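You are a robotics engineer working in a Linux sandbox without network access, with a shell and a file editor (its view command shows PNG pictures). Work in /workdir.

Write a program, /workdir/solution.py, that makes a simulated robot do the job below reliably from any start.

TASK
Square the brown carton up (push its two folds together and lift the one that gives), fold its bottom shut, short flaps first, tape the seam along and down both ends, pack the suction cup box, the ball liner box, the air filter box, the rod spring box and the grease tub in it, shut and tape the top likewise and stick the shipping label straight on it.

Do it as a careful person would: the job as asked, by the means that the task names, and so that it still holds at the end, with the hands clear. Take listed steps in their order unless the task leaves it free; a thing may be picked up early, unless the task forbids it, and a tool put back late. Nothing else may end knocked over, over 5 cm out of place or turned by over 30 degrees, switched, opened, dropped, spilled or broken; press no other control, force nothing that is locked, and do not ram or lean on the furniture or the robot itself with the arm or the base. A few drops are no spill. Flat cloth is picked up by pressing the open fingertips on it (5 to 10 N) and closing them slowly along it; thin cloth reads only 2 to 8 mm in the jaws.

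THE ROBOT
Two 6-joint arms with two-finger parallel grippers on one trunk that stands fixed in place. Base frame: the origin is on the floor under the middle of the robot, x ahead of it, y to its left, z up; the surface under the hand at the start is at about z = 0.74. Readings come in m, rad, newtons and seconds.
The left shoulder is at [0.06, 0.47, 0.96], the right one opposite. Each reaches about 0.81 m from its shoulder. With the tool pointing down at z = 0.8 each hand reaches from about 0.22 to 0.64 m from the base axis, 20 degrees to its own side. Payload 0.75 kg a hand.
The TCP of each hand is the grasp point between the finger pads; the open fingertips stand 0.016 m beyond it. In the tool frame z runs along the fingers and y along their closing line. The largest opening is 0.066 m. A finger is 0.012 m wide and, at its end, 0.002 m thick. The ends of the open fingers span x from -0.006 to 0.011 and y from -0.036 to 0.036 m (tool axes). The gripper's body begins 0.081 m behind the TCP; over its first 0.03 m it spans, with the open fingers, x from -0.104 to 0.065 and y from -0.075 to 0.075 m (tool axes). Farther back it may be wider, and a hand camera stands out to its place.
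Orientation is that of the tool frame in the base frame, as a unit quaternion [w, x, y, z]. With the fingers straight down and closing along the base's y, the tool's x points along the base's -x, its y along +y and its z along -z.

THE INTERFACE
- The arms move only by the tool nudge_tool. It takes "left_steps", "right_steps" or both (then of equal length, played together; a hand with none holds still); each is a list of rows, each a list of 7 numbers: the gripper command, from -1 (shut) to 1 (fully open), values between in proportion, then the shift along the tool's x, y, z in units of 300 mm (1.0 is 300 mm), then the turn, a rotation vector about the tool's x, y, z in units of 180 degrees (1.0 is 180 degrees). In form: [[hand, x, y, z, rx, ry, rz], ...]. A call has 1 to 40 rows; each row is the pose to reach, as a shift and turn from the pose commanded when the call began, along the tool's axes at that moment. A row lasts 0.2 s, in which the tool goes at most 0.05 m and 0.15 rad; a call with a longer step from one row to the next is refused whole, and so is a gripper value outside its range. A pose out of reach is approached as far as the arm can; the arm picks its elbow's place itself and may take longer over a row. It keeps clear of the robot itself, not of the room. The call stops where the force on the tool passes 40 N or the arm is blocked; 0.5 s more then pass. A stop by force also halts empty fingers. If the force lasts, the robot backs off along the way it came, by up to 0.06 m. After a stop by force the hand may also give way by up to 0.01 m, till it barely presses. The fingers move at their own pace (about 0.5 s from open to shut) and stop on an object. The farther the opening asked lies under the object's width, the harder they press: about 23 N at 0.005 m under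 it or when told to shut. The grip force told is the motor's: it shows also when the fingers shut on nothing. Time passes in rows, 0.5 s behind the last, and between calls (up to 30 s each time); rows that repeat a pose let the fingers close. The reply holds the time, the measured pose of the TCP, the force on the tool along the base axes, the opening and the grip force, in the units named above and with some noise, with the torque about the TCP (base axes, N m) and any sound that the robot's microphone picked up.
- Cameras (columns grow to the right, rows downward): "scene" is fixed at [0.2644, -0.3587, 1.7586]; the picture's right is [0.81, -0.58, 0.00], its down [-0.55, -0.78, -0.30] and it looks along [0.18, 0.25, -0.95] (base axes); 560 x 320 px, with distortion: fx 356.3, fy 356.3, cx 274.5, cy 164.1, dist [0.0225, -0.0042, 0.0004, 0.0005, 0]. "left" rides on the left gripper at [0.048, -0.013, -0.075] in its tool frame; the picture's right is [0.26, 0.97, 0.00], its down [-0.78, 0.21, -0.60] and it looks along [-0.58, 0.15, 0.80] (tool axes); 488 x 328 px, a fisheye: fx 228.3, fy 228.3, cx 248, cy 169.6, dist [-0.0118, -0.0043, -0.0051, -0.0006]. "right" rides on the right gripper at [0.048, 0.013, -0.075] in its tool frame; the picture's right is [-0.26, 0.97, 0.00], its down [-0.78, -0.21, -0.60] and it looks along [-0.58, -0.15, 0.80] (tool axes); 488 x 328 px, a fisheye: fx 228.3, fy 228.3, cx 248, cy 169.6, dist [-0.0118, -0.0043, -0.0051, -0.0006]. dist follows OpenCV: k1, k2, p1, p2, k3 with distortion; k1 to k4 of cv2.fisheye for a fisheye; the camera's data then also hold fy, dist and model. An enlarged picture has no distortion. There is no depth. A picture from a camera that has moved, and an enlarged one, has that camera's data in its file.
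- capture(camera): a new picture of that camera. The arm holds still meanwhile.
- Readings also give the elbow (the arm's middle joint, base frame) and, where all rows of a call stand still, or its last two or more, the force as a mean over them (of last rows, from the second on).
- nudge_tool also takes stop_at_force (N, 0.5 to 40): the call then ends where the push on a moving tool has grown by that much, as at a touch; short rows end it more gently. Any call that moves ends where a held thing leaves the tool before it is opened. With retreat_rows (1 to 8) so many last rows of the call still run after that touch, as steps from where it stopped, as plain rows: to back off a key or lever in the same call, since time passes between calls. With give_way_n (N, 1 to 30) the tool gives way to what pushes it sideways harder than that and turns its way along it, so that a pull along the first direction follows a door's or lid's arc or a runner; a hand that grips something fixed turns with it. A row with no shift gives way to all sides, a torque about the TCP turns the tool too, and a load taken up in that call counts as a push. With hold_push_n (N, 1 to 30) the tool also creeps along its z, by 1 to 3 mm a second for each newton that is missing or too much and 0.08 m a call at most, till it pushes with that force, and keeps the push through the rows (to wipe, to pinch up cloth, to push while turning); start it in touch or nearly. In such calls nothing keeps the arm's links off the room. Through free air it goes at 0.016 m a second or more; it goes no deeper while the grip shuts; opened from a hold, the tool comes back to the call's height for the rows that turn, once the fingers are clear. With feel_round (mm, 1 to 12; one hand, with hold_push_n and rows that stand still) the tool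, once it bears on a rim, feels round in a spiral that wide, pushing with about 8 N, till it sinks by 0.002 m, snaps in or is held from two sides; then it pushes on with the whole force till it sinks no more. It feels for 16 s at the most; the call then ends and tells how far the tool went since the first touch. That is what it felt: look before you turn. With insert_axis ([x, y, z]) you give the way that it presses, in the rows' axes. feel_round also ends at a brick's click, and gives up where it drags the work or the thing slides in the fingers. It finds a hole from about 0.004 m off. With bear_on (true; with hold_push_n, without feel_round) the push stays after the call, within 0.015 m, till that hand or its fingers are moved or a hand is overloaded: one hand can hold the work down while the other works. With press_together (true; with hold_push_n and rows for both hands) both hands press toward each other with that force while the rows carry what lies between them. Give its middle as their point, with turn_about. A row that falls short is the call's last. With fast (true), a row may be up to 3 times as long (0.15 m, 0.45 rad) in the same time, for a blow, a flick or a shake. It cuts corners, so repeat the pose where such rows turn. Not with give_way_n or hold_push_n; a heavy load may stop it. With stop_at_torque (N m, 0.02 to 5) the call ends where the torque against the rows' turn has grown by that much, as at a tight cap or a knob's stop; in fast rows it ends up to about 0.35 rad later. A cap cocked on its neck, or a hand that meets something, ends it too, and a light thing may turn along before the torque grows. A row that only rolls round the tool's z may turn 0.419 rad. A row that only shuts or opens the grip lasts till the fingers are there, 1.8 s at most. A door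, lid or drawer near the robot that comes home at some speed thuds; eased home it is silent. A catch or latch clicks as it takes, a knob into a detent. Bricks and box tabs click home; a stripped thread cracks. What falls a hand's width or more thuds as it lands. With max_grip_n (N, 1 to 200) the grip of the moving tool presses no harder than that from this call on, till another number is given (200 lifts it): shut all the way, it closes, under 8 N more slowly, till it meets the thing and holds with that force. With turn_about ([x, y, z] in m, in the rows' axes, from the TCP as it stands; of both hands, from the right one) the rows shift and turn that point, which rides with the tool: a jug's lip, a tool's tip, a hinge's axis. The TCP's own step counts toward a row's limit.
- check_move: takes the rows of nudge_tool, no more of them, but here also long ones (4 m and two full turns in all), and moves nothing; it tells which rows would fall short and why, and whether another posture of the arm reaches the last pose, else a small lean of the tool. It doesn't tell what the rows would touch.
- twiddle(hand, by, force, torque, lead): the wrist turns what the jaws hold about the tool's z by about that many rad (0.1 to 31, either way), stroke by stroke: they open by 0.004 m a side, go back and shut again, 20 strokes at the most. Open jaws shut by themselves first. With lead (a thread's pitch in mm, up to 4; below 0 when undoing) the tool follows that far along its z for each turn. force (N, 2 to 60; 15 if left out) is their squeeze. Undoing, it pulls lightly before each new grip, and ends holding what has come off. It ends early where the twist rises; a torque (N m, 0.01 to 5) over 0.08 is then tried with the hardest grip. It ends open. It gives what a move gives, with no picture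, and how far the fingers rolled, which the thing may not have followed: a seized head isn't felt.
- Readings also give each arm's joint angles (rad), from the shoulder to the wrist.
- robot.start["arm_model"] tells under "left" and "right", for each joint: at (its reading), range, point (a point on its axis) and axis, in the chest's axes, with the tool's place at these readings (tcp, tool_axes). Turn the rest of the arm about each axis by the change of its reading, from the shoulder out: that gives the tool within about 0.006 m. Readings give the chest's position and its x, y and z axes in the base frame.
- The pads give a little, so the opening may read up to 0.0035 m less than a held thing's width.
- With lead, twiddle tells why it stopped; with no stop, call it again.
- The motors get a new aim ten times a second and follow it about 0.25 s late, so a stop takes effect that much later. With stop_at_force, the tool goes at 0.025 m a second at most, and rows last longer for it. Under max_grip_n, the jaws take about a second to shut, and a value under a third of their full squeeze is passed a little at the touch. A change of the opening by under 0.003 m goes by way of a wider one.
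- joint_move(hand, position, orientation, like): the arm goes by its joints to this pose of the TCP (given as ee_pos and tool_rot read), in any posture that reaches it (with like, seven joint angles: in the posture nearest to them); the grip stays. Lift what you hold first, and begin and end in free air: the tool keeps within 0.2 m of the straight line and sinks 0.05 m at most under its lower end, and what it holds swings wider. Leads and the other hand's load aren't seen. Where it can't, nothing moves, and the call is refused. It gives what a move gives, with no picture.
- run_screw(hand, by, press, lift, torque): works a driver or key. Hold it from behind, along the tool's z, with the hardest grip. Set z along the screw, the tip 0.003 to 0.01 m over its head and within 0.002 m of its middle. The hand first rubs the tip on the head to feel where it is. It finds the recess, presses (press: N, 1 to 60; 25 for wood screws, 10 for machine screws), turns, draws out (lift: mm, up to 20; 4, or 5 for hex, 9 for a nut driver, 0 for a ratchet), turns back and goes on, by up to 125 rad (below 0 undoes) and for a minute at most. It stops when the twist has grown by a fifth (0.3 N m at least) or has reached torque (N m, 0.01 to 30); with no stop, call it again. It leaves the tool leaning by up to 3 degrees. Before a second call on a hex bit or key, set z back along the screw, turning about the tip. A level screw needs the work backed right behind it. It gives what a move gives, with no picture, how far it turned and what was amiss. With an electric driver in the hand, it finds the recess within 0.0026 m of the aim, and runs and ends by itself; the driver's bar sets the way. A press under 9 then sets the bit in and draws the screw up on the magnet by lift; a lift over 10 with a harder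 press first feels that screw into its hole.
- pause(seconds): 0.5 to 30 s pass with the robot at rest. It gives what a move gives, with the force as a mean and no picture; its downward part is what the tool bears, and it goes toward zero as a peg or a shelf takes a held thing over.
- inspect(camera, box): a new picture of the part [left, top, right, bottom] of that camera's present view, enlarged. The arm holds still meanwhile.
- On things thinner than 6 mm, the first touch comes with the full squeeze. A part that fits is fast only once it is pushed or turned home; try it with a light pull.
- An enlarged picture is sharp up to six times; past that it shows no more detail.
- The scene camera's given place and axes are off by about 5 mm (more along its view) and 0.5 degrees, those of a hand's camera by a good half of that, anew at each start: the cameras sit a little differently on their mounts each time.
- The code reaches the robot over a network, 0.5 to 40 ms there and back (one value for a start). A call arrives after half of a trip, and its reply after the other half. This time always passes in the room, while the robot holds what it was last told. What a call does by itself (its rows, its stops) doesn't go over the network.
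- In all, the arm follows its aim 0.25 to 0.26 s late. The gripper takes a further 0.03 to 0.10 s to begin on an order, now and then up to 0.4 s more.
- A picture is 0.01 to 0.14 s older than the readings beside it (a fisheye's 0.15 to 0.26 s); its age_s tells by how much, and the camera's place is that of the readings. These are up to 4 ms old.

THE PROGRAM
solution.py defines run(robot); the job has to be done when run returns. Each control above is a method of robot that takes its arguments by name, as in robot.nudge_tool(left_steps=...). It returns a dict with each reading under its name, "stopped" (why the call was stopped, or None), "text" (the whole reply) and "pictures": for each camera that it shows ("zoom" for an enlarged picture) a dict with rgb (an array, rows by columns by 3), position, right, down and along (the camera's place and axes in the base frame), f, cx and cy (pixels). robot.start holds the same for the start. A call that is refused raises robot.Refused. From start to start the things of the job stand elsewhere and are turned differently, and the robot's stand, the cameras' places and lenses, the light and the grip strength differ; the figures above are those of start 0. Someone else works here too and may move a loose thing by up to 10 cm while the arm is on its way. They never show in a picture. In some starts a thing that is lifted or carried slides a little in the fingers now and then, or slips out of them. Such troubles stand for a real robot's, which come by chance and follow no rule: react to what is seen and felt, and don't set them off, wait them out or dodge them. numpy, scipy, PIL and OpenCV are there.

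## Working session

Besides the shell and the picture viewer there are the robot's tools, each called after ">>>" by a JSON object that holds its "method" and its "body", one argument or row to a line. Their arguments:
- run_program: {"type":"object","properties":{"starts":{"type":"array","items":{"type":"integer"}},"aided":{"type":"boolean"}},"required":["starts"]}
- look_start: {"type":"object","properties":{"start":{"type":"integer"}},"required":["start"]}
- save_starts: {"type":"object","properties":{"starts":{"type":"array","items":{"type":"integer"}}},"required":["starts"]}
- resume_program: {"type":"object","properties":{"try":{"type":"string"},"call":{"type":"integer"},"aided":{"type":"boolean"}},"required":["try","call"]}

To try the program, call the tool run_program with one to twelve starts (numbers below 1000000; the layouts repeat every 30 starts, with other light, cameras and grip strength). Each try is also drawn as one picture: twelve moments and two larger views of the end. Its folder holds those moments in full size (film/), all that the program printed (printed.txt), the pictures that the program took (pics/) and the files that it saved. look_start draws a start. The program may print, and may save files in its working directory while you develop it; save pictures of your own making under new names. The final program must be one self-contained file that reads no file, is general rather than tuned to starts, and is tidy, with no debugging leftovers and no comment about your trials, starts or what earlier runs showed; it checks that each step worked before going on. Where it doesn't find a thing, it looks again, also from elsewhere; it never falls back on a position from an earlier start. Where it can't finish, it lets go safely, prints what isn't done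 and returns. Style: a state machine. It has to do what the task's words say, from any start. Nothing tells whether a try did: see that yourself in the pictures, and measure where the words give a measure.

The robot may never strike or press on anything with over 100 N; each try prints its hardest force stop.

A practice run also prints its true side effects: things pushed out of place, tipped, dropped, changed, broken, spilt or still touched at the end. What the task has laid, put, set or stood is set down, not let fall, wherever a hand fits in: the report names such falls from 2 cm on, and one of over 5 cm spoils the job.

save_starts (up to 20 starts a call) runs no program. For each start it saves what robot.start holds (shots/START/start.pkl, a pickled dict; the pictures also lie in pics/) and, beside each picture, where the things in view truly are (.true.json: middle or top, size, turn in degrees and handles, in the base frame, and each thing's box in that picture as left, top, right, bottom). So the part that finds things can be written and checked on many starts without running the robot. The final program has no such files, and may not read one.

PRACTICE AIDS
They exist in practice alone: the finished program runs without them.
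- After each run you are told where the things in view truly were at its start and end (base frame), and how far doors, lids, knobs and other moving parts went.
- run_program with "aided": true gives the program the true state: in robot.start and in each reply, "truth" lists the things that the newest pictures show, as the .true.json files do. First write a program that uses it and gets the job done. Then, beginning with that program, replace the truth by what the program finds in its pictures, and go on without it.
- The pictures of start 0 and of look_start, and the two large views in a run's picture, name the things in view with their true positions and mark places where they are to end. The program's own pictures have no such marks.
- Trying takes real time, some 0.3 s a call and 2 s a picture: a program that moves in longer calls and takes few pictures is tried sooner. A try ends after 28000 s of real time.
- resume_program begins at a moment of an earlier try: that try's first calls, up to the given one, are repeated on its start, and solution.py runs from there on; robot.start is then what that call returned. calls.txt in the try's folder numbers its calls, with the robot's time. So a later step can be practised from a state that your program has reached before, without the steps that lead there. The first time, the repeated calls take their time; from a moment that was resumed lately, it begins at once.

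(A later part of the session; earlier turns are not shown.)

```bash
cd /workdir; cat f/f_bench.py
```

```text
# ---------------------------------------------------------------- the bench: what is where, and how to look and to get about

PARKS = {'left': [(0.33, 0.36, 1.05), (0.25, 0.62, 1.02)],
         'right': [(0.33, -0.46, 1.08), (0.2, -0.47, 1.08), (0.17, -0.3, 1.05), (0.06, -0.27, 1.05)]}
WORK_AREA = block((0.27, 0.68), (-0.56, 0.26), (TABLE, TABLE + 0.02))


def outline_of(boxes):
    return np.vstack([skin(box, 0.06) for box in boxes])


class Bench:
    def __init__(self, robot):
        self.arms = Arms(robot)
        self.camera = np.eye(3), np.zeros(3)
        self.view = Picture(robot.start['pictures']['scene'], *self.camera)
        self.near, self.left, self.room = fit_room(self.shown(robot.start['pictures']['scene']))
        self.goods, self.gun, self.label, self.tube, self.carton = {}, None, None, None, None
        self.extra = [block((0.25, 0.75), (-0.66, 0.3), (TABLE, 0.82))]

    # ---- getting about

    def obstacles(self, but=None):
        boxes = self.room + self.extra + [box for good, box in self.goods.items() if good != but]
        if self.gun and but != 'gun':
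            boxes += placed(GUN_BOXES, *self.gun)
        if self.label:
            boxes += placed([FEEDER], *self.label[:2])
        if self.tube:
            boxes += self.tube.boxes()
        return boxes + (self.carton.bulk() if self.carton else [])

    def posture(self, hand, keys, bend=0):
        """The best posture from which the hand can follow the keys, with the wrist bent a given way if told, and its ease."""
        arm, found = self.arms[hand], []
        for q in arm.kin.postures(*keys[0][:2]):
            if q[4] * bend >= 0 and (way := arm.follow(keys, q)):
                ease = min(map(arm.kin.ease, way))
                found.append((ease + 0.1 * (q[4] > 0), q, ease))
        return max(found, key=lambda item: item[0])[1:] if found else (None, -1)

    def reaches(self, strokes):
        return all(self.posture(hand, keys)[1] > 0 for hand in HANDS if (keys := keys_of(strokes, hand)))

    def go(self, hand, posture):
        arm = self.arms[hand]
        for q in self.arms.route(hand, posture, self.obstacles()):
            gently = arm.load and min(q[4], arm.aim[4]) > 0.2
            (self.arms.glide if gently else self.arms.swing)(hand, q)

    def approach(self, strokes, **bends):
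        """Bring the named hands to where their strokes begin."""
        postures = {hand: self.posture(hand, keys_of(strokes, hand), bend)[0] for hand, bend in bends.items()}
        for hand, posture in postures.items():
            if posture is None:
                raise Trouble(f'the work is out of the {hand} hand\'s reach')
        for hand, posture in postures.items():
            other = OTHER[hand]
            if other in bends and Solids(self.arms[other].boxes()).gap(self.arms[hand].points(posture)) < 0.02:
                self.go(other, self.parks(other)[0])
            self.go(hand, posture)

    def play(self, strokes):
        for speed, ways, hold in strokes:
            self.arms.move(speed, 0.5, hold, **ways)

    def perform(self, strokes, **bends):
        self.approach(strokes, **bends)
        self.play(strokes)

    def parks(self, hand):
        kin = self.arms[hand].kin
        outward = [unit((V(*place) - kin.shoulder) * FLAT) for place in PARKS[hand]]
        return [max(kin.postures(V(*place), leaning(-out, 10, -out)), key=lambda q: q[4]) for place, out in zip(PARKS[hand], outward)]

    def touch(self, hand, key):
        """Lower the hand through a key till the table stops it; the height of its lowest point there."""
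        arm = self.arms[hand]
        self.arms.move(**{hand: raised(key, 0.018)}, hold=1)
        free = arm.lag[2]
        for depth in np.arange(0.002, 0.03, 0.006):
            self.arms.move(0.03, hold=1, **{hand: raised(key, -depth)})
            if arm.lag[2] - free > 0.006:
                return hand_points(*arm.pose, arm.width)[:, 2].min() + 0.0005
        raise Trouble('the table is not where it was thought to be')

    # ---- looking

    def shown(self, data, masked=True):
        return Picture(data, *self.camera, [box for hand in HANDS if masked for box in self.arms[hand].boxes(bare=True)])

    def enlarged(self, points, margin):
        """What the scene camera shows round these points."""
        uv, shape = self.view.project(points), V(1.75, 1)
        half = (np.ptp(uv, axis=0) / 2 + margin * self.view.focal / norm(points.mean(0) - self.view.eye)) / shape
        half = min(max(half.max(), 27), (self.view.size / shape).min() / 2) * shape
        middle = np.clip((uv.min(0) + uv.max(0)) / 2, half, self.view.size - half)
        box = np.r_[middle - half, middle + half].round().astype(int).tolist()
        return self.arms.robot.inspect(camera='scene', box=box)['pictures']['zoom']

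    def hidden(self, hand, points, posture=None):
        return Solids(self.arms[hand].boxes(posture)).hide(points, self.view.eye, 0.01).mean()

    def look(self, points, margin=0.02, free=HANDS, allowed=0.03):
        """A picture of these points, with the free hands out of the way."""
        for hand in free:
            if (now := self.hidden(hand, points)) > allowed:
                share, n = min((max(self.hidden(hand, points, q), allowed), n) for n, q in enumerate(self.parks(hand)))
                if share < now:
                    self.go(hand, self.parks(hand)[n])
        return self.shown(self.enlarged(points, margin))

    def seek(self, name, fit, boxes, free=HANDS, allowed=0.03):
        """Find a thing where it was last, else with a wider and freer view, else anywhere on the table."""
        points = outline_of(boxes)
        for attempt in range(2 if boxes[0] is WORK_AREA else 0, 3):
            if attempt == 2:
                points = outline_of([WORK_AREA])
            if (found := fit(self.look(points, (0.035, 0.12, 0.04)[attempt], free, 0 if attempt else allowed), attempt)) is not None:
                return found
        raise Trouble(f'the {name} is not to be seen')

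    def find_good(self, good, free=HANDS):
        self.goods[good] = self.seek(good.name, lambda picture, _: fit_good(picture, good), [self.goods.get(good, WORK_AREA)], free)

    def find_goods(self):
        picture = self.look(outline_of(list(self.goods.values()) or [block((0.28, 0.62), (self.left - 0.36, self.left), (TABLE, 0.78))]))
        for good in GOODS:
            if box := fit_good(picture, good):
                self.goods[good] = box
            else:
                self.find_good(good)

    def find_gun(self, free=HANDS):
        boxes = placed(GUN_BOXES, *self.gun) if self.gun else [WORK_AREA]
        self.gun = self.seek('tape gun', lambda picture, _: fit_gun(picture), boxes, free)

    def find_label(self):
        self.label = self.seek('label', lambda picture, _: fit_label(picture), [self.label or WORK_AREA])

    def find_flat(self):
        def fit(picture, attempt):
            if self.tube and not attempt:
                return fit_flat(picture, self.tube.middle, 0.03, self.tube.yaw + np.arange(-8, 9, 2))
            return fit_flat(picture, V(0.43, self.left - 0.45, 0), 0.16, range(-135, -44, 2))

        self.tube = self.seek('flat carton', fit, self.tube.boxes() if self.tube else [WORK_AREA])

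    def find_tube(self):
        self.tube = self.seek('opened carton', lambda picture, _: fit_tube(picture, self.tube), self.tube.boxes(), allowed=0.1)

    def find_carton(self, free=HANDS, **flaps):
        def fit(picture, attempt):
            return fit_carton(picture, self.carton, flaps, (0.035, 0.09, 0.12)[attempt], (14, 24, 36)[attempt])

        self.carton = self.seek('carton', fit, self.carton.boxes(), free, 0.1)

    def has_moved(self, hand, tint, shape):
        """Whether the camera on a hand that hovers over a thing shows it off its place."""
        data = self.arms.robot.capture(camera=hand)['pictures'][hand]
        (p0, R0), (p1, R1) = self.arms[hand].read_pose, self.arms[hand].pose
        picture = Picture(data, R1 @ R0.T, p1 + R1 @ R0.T @ (data['position'] - p0) - data['position'])
        uv = picture.project(shape)
        inside = np.vstack([uv.mean(0) + share * (uv - uv.mean(0)) for share in (0.3, 0.5, 0.7)])
        seen = sample(picture.free * (1 - picture.tint('dark')), inside) > 0.5
        return seen.mean() > 0.3 and sample(picture.tint(tint), inside)[seen].mean() < 0.8

    # ---- learning the errors of the camera and of the joints

    def showing_postures(self, hand, count=8):
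        """Varied postures in which the scene camera sees both fingertips, in a short order."""
        arm, solids, chance = self.arms[hand], Solids(self.obstacles()), np.random.default_rng(1)
        found, sideways = [], (-0.12, 0.16) if hand == 'left' else (-0.42, 0)
        for _ in range(600):
            point = V(chance.uniform(0.34, 0.56), chance.uniform(*sideways), 0.815 + 0.15 * (len(found) % 2) * chance.random())
            toward = heading(bearing(arm.kin.shoulder - point) + chance.uniform(-80, 80))
            p, R = tip_at(point, leaning(toward, chance.uniform(25, 65), toward) @ rotz(chance.choice([0, 180]) + chance.uniform(-60, 60)))
            q = min(arm.kin.postures(p, R), key=lambda q: abs(q[3]), default=None)
            tips = point + np.array([V(0, s * 0.034, -z) for s in (1, -1) for z in (0, 0.02)]) @ R.T
            if q is None or arm.kin.ease(q) < 0.1 or solids.gap(arm.points(q)) < 0.03:
                continue
            uv = self.view.project(point)
            if (uv > 30).all() and (uv < self.view.size - 30).all() and \
                    not Solids(placed(PALM, p, R) + arm.boxes(q)[-2:]).hide(tips, self.view.eye, 0.012).any():
                found.append(q)
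            if len(found) == count:
                break
        order = [arm.aim]
        while found:
            found.sort(key=lambda q: -np.abs(q - order[-1]).sum())
            order.append(found.pop())
        return order[1:]

    def touching_keys(self, hand):
        """Two free spots on the table, far apart, that the hand reaches."""
        kin, found = self.arms[hand].kin, []
        solids = Solids([box for box in self.obstacles() if box is not self.room[1]])
        for x, y in itertools.product(np.arange(self.near + 0.05, 0.68, 0.02), self.left - np.arange(0.03, 0.75, 0.02)):
            toward = (kin.shoulder - V(x, y, 0)) * FLAT
            if 0.3 < norm(toward) < 0.68 and (room := solids.gap(V(x, y, TABLE + 0.005)[None])) > 0.03:
                key = tip_at(V(x, y, TABLE), leaning(toward, np.interp(norm(toward), (0.5, 0.68), (5, 40)), toward), 0)
                found.append((min(room, 0.06), key))
        found = [key for _, key in sorted(found, key=lambda item: -item[0])[:150]
                 if solids.gap(hand_points(*key)) > 0.022 and self.posture(hand, [raised(key, 0.1), raised(key, -0.02)], 1)[1] > 0.05]
        return found[:1] + sorted(found[1:], key=lambda key: -norm(key[0] - found[0][0]))[:1]

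    def learn(self, shots, touches, reach):
        """Fit the errors to the fingertips in these pictures and to the touches; how well that fits."""
        sights = []
        for hand, angles, width, picture in shots:
            picture.place(*self.camera)
            pose = self.arms[hand].kin.pose(angles + self.arms[hand].offsets)
            sights.append((hand, angles, picture, find_fingers(picture, *pose, width, reach)))
        errors, misfit = solve_errors(self.arms, sights, touches)
        self.camera = rmat(errors[:3]), errors[3:6]
        self.view.place(*self.camera)
        for hand, offsets in zip(HANDS, errors[6:].reshape(2, 6)):
            arm = self.arms[hand]
            arm.aim, arm.offsets = arm.aim + offsets - arm.offsets, offsets
        return misfit

    # ---- handling the goods

    def grasps(self, hand, good, box, solids, options):
        """The options by which the hand can take a good from above, the best first, with their merits."""
        arm, found = self.arms[hand], []
        for grasp in options:
            key = good_key(box, grasp)
            low, high = (max(arm.kin.postures(*raised(key, up)), key=lambda q: q[4], default=None) for up in (0, 0.07))
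            if low is None or high is None or min(low[4], high[4]) < 0 or np.abs(low - high).max() > 0.9:
                continue
            if (ease := min(arm.kin.ease(low), arm.kin.ease(high))) > 0:
                gap = min(solids.gap(arm.points(q, opening_for(good))) for q in (low, (low + high) / 2, high))
                if gap > 0.003:
                    found.append((50 * min(gap, 0.012) + ease - abs(grasp.lean) / 100 - abs(grasp.roll) / 30, grasp))
        return sorted(found, reverse=True)

    def take(self, hand, good, grasp):
        arm, box = self.arms[hand], self.goods[good]
        key = (*good_key(box, grasp), opening_for(good))
        self.approach([stroke(0, **{hand: [raised(key, 0.07), key]})], **{hand: 1})
        self.arms.move(**{hand: raised(key, 0.04)}, hold=1)
        if self.has_moved(hand, good.tint, good_shape(good, box)):
            raise Trouble(f'the {good.name} has been moved')
        self.arms.settle(hand)
        self.arms.move(0.05, hold=1, **{hand: key})
        if arm.lag[2] > 0.006:
            raise Trouble(f'a finger came down on the {good.name}')
        self.arms.grip(hand, 0)
        self.check_held(hand, good)
        p, R = arm.goal
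        arm.load = [Box((box.centre - p) @ R, R.T @ box.axes, box.half)]
        del self.goods[good]
        self.arms.move(0.1, **{hand: raised(key[:2], 0.07)})
        self.check_held(hand, good)

    def check_held(self, hand, good):
        if abs(self.arms[hand].width + 0.002 - good.size[1] / 1000) > 0.006:
            self.arms[hand].load = []
            raise Trouble(f'the {good.name} is not in the {hand} hand')

    def put(self, hand, good, key, height, opening):
        """Carry a good to a height over a key, set it down there and leave it."""
        self.approach([stroke(0, **{hand: [raised(key, height), key]})], **{hand: 1})
        self.check_held(hand, good)
        self.arms.move(**{hand: raised(key, min(height, 0.09))}, hold=1)
        self.arms.settle(hand)
        self.play([stroke(0.08, **{hand: raised(key, 0.02)}), stroke(0.03, 1, **{hand: key})])
        self.check_held(hand, good)
        self.arms.grip(hand, opening, 3)
        self.arms[hand].load = []
        self.arms.move(0.1, **{hand: raised(key, height)})

    def free_spots(self, good, solids):
        """Places on the table with room for a good, the roomiest first."""
        spots = [(min(solids.gap(V(x, y, TABLE + 0.02)[None]), 0.07), x, y)
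                 for x in np.arange(self.near + 0.055, 0.68, 0.025) for y in self.left - np.arange(0.045, 0.72, 0.025)]
        return [(room, x, y) for room, x, y in sorted(spots, reverse=True) if room > good.size[0] / 2000 + 0.018]

    def plan_shift(self, good, hands, taken, merit):
        """A hand, a grasp and the best free place to move a good to, clear of the boxes that are taken; or None."""
        box, things = self.goods[good], self.obstacles(but=good)
        solids = Solids(things)
        spots = self.free_spots(good, Solids([thing for thing in things if thing is not self.room[1]] + taken))
        ways = sorted(((value, hand, grasp) for hand in hands
                       for value, grasp in self.grasps(hand, good, box, solids, any_grasp(good))), reverse=True)
        tried, found = set(), []
        for _, hand, grasp in ways:
            if (hand, grasp.lean) in tried or found or len(tried) > 8:
                continue
            tried.add((hand, grasp.lean))
            for room, x, y in spots:
                reach = [norm((self.arms[name].kin.shoulder - V(x, y, 0)) * FLAT) for name in (hand, 'right')]
                if reach[0] > 0.6 + 0.19 * sind(abs(grasp.lean)) or len(found) > 12 or (hands == ['left'] and reach[1] > 0.67):
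                    continue
                for yaw in range(0, 360, 30):
                    goal = good_box(good, x, y, yaw)
                    if (way := self.grasps(hand, good, goal, solids, [grasp])) and (value := merit(good, goal)) is not None:
                        found.append((min(value, way[0][0]) + 10 * room, (hand, grasp, goal)))
        return max(found, key=lambda item: item[0])[1] if found else None

    def shift(self, good, hand, grasp, goal):
        self.take(hand, good, grasp)
        self.put(hand, good, raised(good_key(goal, grasp), -0.001), 0.07, opening_for(good))
        self.goods[good] = goal


def opening_for(good):
    return min(OPEN, good.size[1] / 1000 + 0.02)


def turns_of(good):
    return range(0, 360, 30 if good == TUB else 90 if good.size[0] == good.size[1] else 180)


def packing_grasps(good):
    return [Grasp(turn, good.slot[3], 0) for turn in turns_of(good)]


def relay_grasps(good):
    return [grasp for grasp in any_grasp(good) if abs(grasp.lean) <= 42 and abs(grasp.roll) <= 12]


def any_grasp(good):
    return [Grasp(turn, lean, roll) for turn in turns_of(good) for lean in (0, 15, -15, 30, -30, -42, -52)
            for roll in ((0,) if good == TUB else (0, 12, -12, 22, -22))]
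```

```bash
cd /workdir; cat f/g_job.py f/z_dev.py
```

```text
# ---------------------------------------------------------------- the job, as a state machine

class Job(Bench):
    """Each state looks at what it works on, does its part, checks it and names the next state."""

    TRIES = 4

    def __init__(self, robot):
        super().__init__(robot)
        self.shots, self.flat_goal, self.packed = [], None, []
        self.turned, self.seat, self.gun_place = False, None, None

    def run(self, state='survey'):
        failures = Counter()
        for _ in range(150):
            try:
                state = getattr(self, state)()
            except Trouble as trouble:
                print(f'{state}: {trouble}')
                stage = state, self.turned, len(self.packed)
                failures[stage] += 1
                self.let_go()
                if failures[stage] >= self.TRIES:
                    break
                state = self.AFTER_TROUBLE.get(state, state)
            if state == 'done':
                print('The carton is packed, taped and labelled.')
                return
        print(f'Not done: the job stopped at "{state}" on the carton\'s {"top" if self.turned else "bottom"}.')

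    AFTER_TROUBLE = {'slide_flat': 'make_room', 'square_up': 'make_room', 'tape': 'fold_long', 'lay_label': 'take_label'}

    def let_go(self):
        """Put down the gun, free both hands and take them out of the way."""
        for hand in HANDS:
            arm = self.arms[hand]
            for _ in range(2):
                try:
                    if hand == 'right' and self.seat:
                        self.arms.move(0.06, right=raised(arm.goal, 0.04))
                        self.put_gun_back()
                    arm.load = []
                    if arm.goal[0][2] < 1.02:
                        self.arms.grip(hand, min(OPEN, max(arm.opening, arm.width + 0.012)), 3)
                        p, R = arm.goal
                        back = p - 0.04 * R[:, 2] + 0.01 * UP
                        self.arms.move(0.06, **{hand: [(back, R), (back + 0.05 * UP, R)]})
                except Trouble as trouble:
                    print(f'letting go: {trouble}')
                try:
                    self.go(hand, self.parks(hand)[0])
                    break
                except Trouble as trouble:
                    print(f'letting go: {trouble}')

    # ---- where the carton is worked on

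    def work_place(self, crease=Carton.ON_FLAPS):
        return Carton(max(0.4, self.near + 0.09), -0.135, 147, 0, 0, 0, 0, 0, crease)

    def standing_place(self):
        return self.work_place()._replace(x=max(0.41, self.near + 0.11), y=-0.115, yaw=102)

    def packing_place(self):
        return self.work_place(Carton.ON_BOTTOM)._replace(x=max(0.41, self.near + 0.1), y=-0.155, yaw=128)

    # ---- states

    def survey(self):
        self.near, self.left, self.room = fit_room(self.look(outline_of([WORK_AREA]), 1, allowed=0))
        self.find_goods()
        self.find_label()
        self.find_gun()
        self.find_flat()
        self.extra = [block((0.25, 0.7), (-0.5, 0.3), (TABLE, 0.77))]
        return 'show_fingers'

    def show_fingers(self):
        self.shots = []
        for hand in HANDS:
            arm = self.arms[hand]
            for posture in self.showing_postures(hand):
                self.go(hand, posture)
                self.arms.grip(hand, OPEN, 1)
                self.shots.append((hand, arm.angles, arm.width, self.shown(self.enlarged(arm.tip[None], 0.075), masked=False)))
            self.go(hand, self.parks(hand)[0])
        self.learn(self.shots, [], 0.022)
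        if self.learn(self.shots, [], 0.003) > 0.002:
            raise Trouble('the fingertips do not show where the joints put them')
        self.extra = []
        return 'touch_table'

    def touch_table(self):
        self.find_goods()
        self.find_flat()
        touches = []
        for hand in HANDS:
            for key in self.touching_keys(hand):
                self.perform([stroke(0.12, **{hand: [raised(key, 0.1), raised(key, 0.03)]})], **{hand: 1})
                self.touch(hand, key)
                touches.append((hand, self.arms[hand].angles))
                self.arms.move(**{hand: raised(key, 0.1)})
            self.go(hand, self.parks(hand)[0])
        self.learn(self.shots, touches, 0.002)
        self.shots = []
        return 'make_room'

    def make_room(self):
        """Choose where to open the carton, and move the goods that would be in the way or out of reach later on."""
        self.find_goods()
        self.find_gun()
        self.find_flat()
        packing = self.packing_place()._replace(left=SPREAD_REST, right=SPREAD_REST)
        later = [Box(place.centre + UP * TABLE, rotz(place.yaw), V(HALF_LENGTH + 0.02, half, 0.05))
                 for place, half in ((self.standing_place(), HALF_WIDTH + 0.02), (self.work_place(), HALF_WIDTH + 0.035),
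                                     (packing, HALF_WIDTH + 0.075))]
        self.flat_goal, swept = self.place_to_open(later)
        for _ in range(2 * len(GOODS)):
            def merit(good, box):
                others = self.room + placed([FEEDER], *self.label[:2]) + packing.bulk() + [
                    place for other, place in self.goods.items() if other != good]
                ways = self.grasps('right', good, box, Solids(others), packing_grasps(good)) or \
                    self.grasps('left', good, box, Solids(others), relay_grasps(good))
                return ways[0][0] if ways else None

            solids = Solids(swept + later)
            amiss = [good for good, box in self.goods.items() if solids.gap(good_shape(good, box)) < 0 or merit(good, box) is None]
            if not amiss:
                return 'slide_flat'
            self.shift_one(amiss, swept + later, merit)
            self.find_goods()
        raise Trouble('the goods are still in the way')

    def shift_one(self, goods, taken, merit):
        for good in goods:
            if way := self.plan_shift(good, HANDS, taken, merit):
                return self.shift(good, *way)
        raise Trouble(f'there is no way to move the {goods[0].name}')

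    def place_to_open(self, later):
        """The place for the flat carton that needs the least moving of it and of the goods, and the room that it sweeps."""
        flat, gun = self.tube, Solids(placed(GUN_BOXES, *self.gun))
        fixed = Solids(self.room[2:] + placed([FEEDER], *self.label[:2]) + placed(GUN_BOXES, *self.gun))
        shapes = [shape for good, box in self.goods.items() if Solids(later).gap(shape := good_shape(good, box)) > 0]

        def slab(tube, margin):
            return Box(tube.middle, rotz(tube.yaw), FLAT_HALF + V(margin, margin, 0.03))

        def sweep(goal):
            way = [slab(mix(flat, goal, share), 0.008) for share in (0.5, 1)] if goal != flat else []
            return way + [Box(goal.fold - goal.along * 0.02, rotz(goal.yaw), V(0.042, 0.066, 0.05))]

        def rim(tube):
            return skin(slab(tube, 0)._replace(half=FLAT_HALF * FLAT), 0.04) + UP * 0.004

        options = []
        for (dx, dy), turn in itertools.product(grid(0.12, 0.015), range(-45, 46, 5)):
            yaw = flat.yaw + turn
            goal = Tube(*(flat.middle + V(dx, dy, 0) - heading(yaw) * norm((flat.middle - flat.fold) * FLAT))[:2].tolist(), yaw, flat.angle)
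            if math.hypot(dx, dy) < 0.001 and not turn:
                options.append((-0.4, flat))
            elif -105 < yaw < -60 and min(goal.x, (goal.fold + goal.along * 0.4)[0]) > self.near + 0.07:
                options.append((10 * math.hypot(dx, dy) + abs(turn) / 40, goal))
        found, room = [], min(0.006, fixed.gap(rim(flat)))
        for cost, goal in sorted(options):
            if found and cost > min(found)[0]:
                break
            margin = 0.004 if goal == flat or self.flat_goal else 0.012
            if gun.gap(hand_points(*beside_folds(goal, 0)[1])) < margin or \
                    min(fixed.gap(rim(mix(flat, goal, share))) for share in (0.5, 1)) < room - 1e-6:
                continue
            solids = Solids(sweep(goal))
            cost += sum(solids.gap(shape) < 0 for shape in shapes)
            if found and cost > min(found)[0]:
                continue
            tube = opened(goal)
            works = [pushing_folds(goal) + raising_walls(goal), standing(tube, self.standing_place())]
            works += [dragging(flat, goal, self.arms.shoulders)] if goal != flat else []
            if all(map(self.reaches, works)):
                found.append((cost, goal))
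        if not found:
            raise Trouble('there is no place to open the carton')
        return min(found)[1], sweep(min(found)[1])

    def slide_flat(self):
        if self.flat_goal == self.tube:
            return 'square_up'
        self.perform(dragging(self.tube, self.flat_goal, self.arms.shoulders), left=0, right=0)
        self.tube = self.flat_goal
        return 'make_room'

    def square_up(self):
        flat = self.tube
        start = [together(0.12, [beside_folds(flat, 0.1), beside_folds(flat, 0.03)])]
        self.approach(start + pushing_folds(flat) + raising_walls(flat), left=0, right=0)
        self.play(start)
        floors = []
        for hand, key in zip(HANDS, beside_folds(flat, 0)):
            floors.append(self.touch(hand, key) - TABLE)
            self.arms.move(0.03, **{hand: raised(key, 0.01)})
        if max(map(abs, floors)) > 0.005:
            raise Trouble('a finger came down on the carton')
        self.play(pushing_folds(flat, floors))
        if norm(self.arms.left.tip - self.arms.right.tip) > 0.37:
            raise Trouble('the fold did not give')
        self.play(raising_walls(flat))
        self.tube = opened(flat)
        return 'stand_up'

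    def stand_up(self):
        self.find_tube()
        goal = self.standing_place()._replace(skew=self.tube.angle - 90)
        strokes = standing(self.tube, goal)
        self.approach(strokes, left=0, right=0)
        self.play(strokes)
        self.tube, self.carton = None, goal
        return 'fold_short'

    def align(self, goal):
        """Slide the standing carton to a place."""
        for _ in range(3):
            if norm(self.carton.centre - goal.centre) < 0.014 and abs(self.carton.yaw - goal.yaw) < 4:
                return
            self.perform(pulling(self.carton, goal), right=1)
            self.carton = mix(self.carton, self.carton._replace(x=goal.x, y=goal.y, yaw=goal.yaw), 1)
            self.find_carton(left=(-40, 20), right=(-40, 20))

    def fold_short(self):
        self.find_carton(left=(-40, 20), right=(-40, 20))
        if not self.reaches(folding_short(self.carton)):
            self.align(self.standing_place())
        self.perform(folding_short(self.carton), left=0, right=0)
        self.carton = self.carton._replace(near=SHORT_REST, far=SHORT_REST, skew=self.carton.skew / 3)
        self.find_carton(near=(0, 76), far=(0, 76))
        if min(self.carton.near, self.carton.far) < 45:
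            raise Trouble('a short flap did not stay folded')
        return 'fold_long'

    def fold_long(self):
        self.find_carton(left=(-40, 56), right=(-40, 56))
        self.align(self.work_place())
        carton = self.carton
        self.perform(folding_left(carton) + folding_right(carton), right=1, left=-1)
        self.carton = carton._replace(near=90, far=90, left=90, right=90)
        self.find_carton(free=['left'])
        self.perform(straddling(self.carton), left=1)
        self.arms.move(0.1, right=[flap_press(carton, 0, 0.04, OPEN), flap_press(carton, -0.1, 0.1, OPEN)])
        return 'take_gun'

    def take_gun(self):
        self.find_gun(free=['right'])
        arm, (p, R) = self.arms.right, self.gun
        waist = bearing(PICKED.tool(p, R)[0] - arm.kin.shoulder)
        twist, middle = max(0, waist + 9 - bearing(R[:, 0])), p + R @ V(PICKED.along, 0.035, 0)
        self.gun_place = place = middle + rotz(twist) @ (p - middle), rotz(twist) @ R
        key = (*gun_arc(place, 0, 0), 0.055)
        lift = [gun_arc(place, angle, angle / 4) for angle in range(10, 61, 10)]
        self.approach([stroke(0, right=[raised(key, 0.1), key, *lift])], right=1)
        self.arms.move(right=raised(key, 0.045), hold=1)
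        if self.has_moved('right', 'red', p + GUN_LOOKS[0][1] @ R.T):
            raise Trouble('the tape gun has been moved')
        self.arms.settle('right')
        self.arms.move(0.04, right=key, hold=1)
        self.arms.settle('right')
        self.arms.grip('right', 0)
        self.check_gun()
        self.gun, self.seat = None, DROOPED
        self.arms.move(0.08, right=lift)
        arm.load = placed(GUN_BOXES, *self.seat.gun(np.zeros(3), np.eye(3)))
        self.arms.move(0.1, right=raised(lift[-1], 0.1))
        self.check_gun()
        return 'tape'

    def check_gun(self):
        if not 0.017 < self.arms.right.width < 0.026:
            self.seat, self.arms.right.load = None, []
            raise Trouble('the tape gun is not in the hand')

    def measure_seat(self):
        """Show the gun to the scene camera, to learn how it sits in the hand."""
        arm, options = self.arms.right, []
        solids = Solids(self.obstacles() + self.arms.left.boxes())
        for x, y, yaw, lean in itertools.product((0.5, 0.58), (-0.42, -0.34, -0.26), (130, 150), (50, 70)):
            p, R = gun_upright(V(x, y, 0.96), heading(yaw), lean)
            q = self.posture('right', [self.seat.tool(p, R)], 1)[0]
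            if q is not None and arm.kin.ease(q) > 0.1 and solids.gap(arm.points(q)) > 0.03:
                points = p + np.vstack([shape for _, shape in GUN_LOOKS]) @ R.T
                uv = self.view.project(points)
                hidden = Solids(arm.boxes(q, bare=True) + self.arms.left.boxes()).hide(points, self.view.eye, 0.005)
                lost = (hidden | (uv < 5).any(1) | (uv > self.view.size - 5).any(1)).mean()
                options.append((lost - 0.3 * unit(self.view.eye - p) @ R[:, 2], tuple(q)))
        for _, q in sorted(options)[:2]:
            self.go('right', V(*q))
            self.arms.grip('right', 0, 2)
            picture = self.shown(self.enlarged(outline_of(placed(GUN_BOXES, *self.seat.gun(*arm.pose))), 0.03))
            if seat := fit_seat(picture, arm.pose):
                self.seat = seat
                arm.load = placed(GUN_BOXES, *seat.gun(np.zeros(3), np.eye(3)))
                return
        raise Trouble('the tape gun is not to be seen in the hand')

    def tape(self):
        self.measure_seat()
        self.find_carton(free=[])
        carton = self.carton
        far, top, near = taping(carton, self.seat)
        self.approach(far + top + near, right=1)
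        self.arms.settle('right')
        self.arms.heard.clear()
        self.play(far)
        p, R = self.arms.left.goal
        self.arms.move(0.08, left=[(p + UP * 0.05, R), (p + UP * 0.08 + carton.along * 0.05 + carton.across * 0.12, R)])
        self.perform(steadying(carton), left=1)
        self.play(top + near)
        self.check_gun()
        self.arms.move(0.08, left=raised(self.arms.left.goal, 0.1))
        self.put_gun_back()
        if self.arms.heard.count('rip') < 6:
            raise Trouble('the tape did not run off the roll')
        return 'take_label' if self.turned else 'turn_over'

    def put_gun_back(self):
        lower = [gun_arc(self.gun_place, angle, max(0, angle - 40) / 2) for angle in (55, 45, 40, 30, 20, 10, 5, 0)]
        self.approach([stroke(0, right=[raised(lower[0], 0.06), *lower])], right=1)
        self.arms.move(0.06, right=lower, hold=1)
        self.arms.grip('right', 0.05)
        self.gun, self.seat, self.arms.right.load = self.gun_place, None, []
        self.arms.move(right=raised(lower[-1], 0.12))

    def turn_over(self):
        self.find_carton()
        goal = self.packing_place()._replace(skew=-self.carton.skew)
        self.perform(turning_over(self.carton, goal), left=0, right=0)
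        self.carton, self.turned = goal, True
        return 'spread'

    def spread(self):
        self.find_carton(left=(-70, 20), right=(-70, 20))
        self.perform(spreading(self.carton), left=0, right=0)
        self.carton = self.carton._replace(left=SPREAD_REST, right=SPREAD_REST)
        self.find_carton(left=(-76, 0), right=(-76, 0))
        if max(self.carton.left, self.carton.right) > -40:
            raise Trouble('a long flap did not stay out')
        return 'pack'

    def pack(self):
        """Put the next good in its slot; the left hand first brings over one that the right hand cannot take."""
        def ways(good, box):
            return self.grasps('right', good, box, Solids(self.obstacles(but=good)), packing_grasps(good))

        good = GOODS[len(self.packed)]
        for _ in range(3):
            self.find_good(good)
            if found := ways(good, self.goods[good]):
                break
            way = self.plan_shift(good, ['left'], [], lambda good, box: (ways(good, box) or [[None]])[0][0])
            if not way:
                raise Trouble(f'there is no way to bring the {good.name} over')
            self.shift(good, *way)
            self.go('left', self.parks('left')[0])
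        else:
            raise Trouble(f'the {good.name} is still out of reach')
        self.find_carton(free=['left'])
        x, y, turn, lean, roll = good.slot
        place = self.carton.centre + rotz(self.carton.yaw) @ V(x, y, 0) / 1000
        slot = good_box(good, *place[:2], self.carton.yaw, TABLE + 0.011 + abs(sind(roll)) * good.size[1] / 2000)
        key = good_key(slot, Grasp(turn, lean, roll))
        self.take('right', good, found[0][1])
        self.put('right', good, key, 0.985 - key[0][2], min(OPEN, good.size[1] / 1000 + 0.008))
        self.packed.append(good)
        return 'pack' if len(self.packed) < len(GOODS) else 'gather'

    def gather(self):
        self.find_carton()
        self.perform(gathering(self.carton), left=0, right=0)
        self.carton = self.carton._replace(left=-12, right=-12)
        self.find_carton(left=(-70, 20), right=(-70, 20))
        if min(self.carton.left, self.carton.right) < -36:
            raise Trouble('a long flap is still out')
        return 'fold_short'

    def take_label(self):
        self.find_carton()
        self.find_label()
        strokes = peeling(self.label)
        self.approach(strokes, left=-1)
        self.play(strokes[:1])
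        self.arms.settle('left')
        self.play(strokes[1:])
        return 'lay_label'

    def lay_label(self):
        laying, dabbing = labelling(self.carton)
        self.approach(laying + dabbing, left=-1)
        self.play(laying[:1])
        self.arms.settle('left')
        self.play(laying[1:])
        self.perform(dabbing, right=1)
        for hand in HANDS:
            self.go(hand, self.parks(hand)[0])
        return 'done'


def run(robot):
    cv2.setNumThreads(1)
    Job(robot).run()


# ---------------------------------------------------------------- development only
import pickle, os, sys, glob, builtins, time
np.set_printoptions(precision=4, suppress=True, linewidth=200)
class Rec:
    def __init__(s, robot):
        s._r = robot; s.start = robot.start; s.Refused = robot.Refused; s.n = 0; s.last = robot.start
        s.f = open('log.pkl', 'wb'); pickle.dump(('start', {}, robot.start), s.f); s.f.flush()
    def __getattr__(s, name):
        def call(**k):
            s.n += 1
            s.last = r = getattr(s._r, name)(**k)
            pickle.dump((name, k, r), s.f); s.f.flush()
            return r
        return call
def quiet(limit=2100):
    import threading
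    sys.stdout = open('out.txt', 'w', buffering=1)
    def bark(): print('WATCHDOG'); os._exit(1)
    t = threading.Timer(limit, bark); t.daemon = True; t.start()
```

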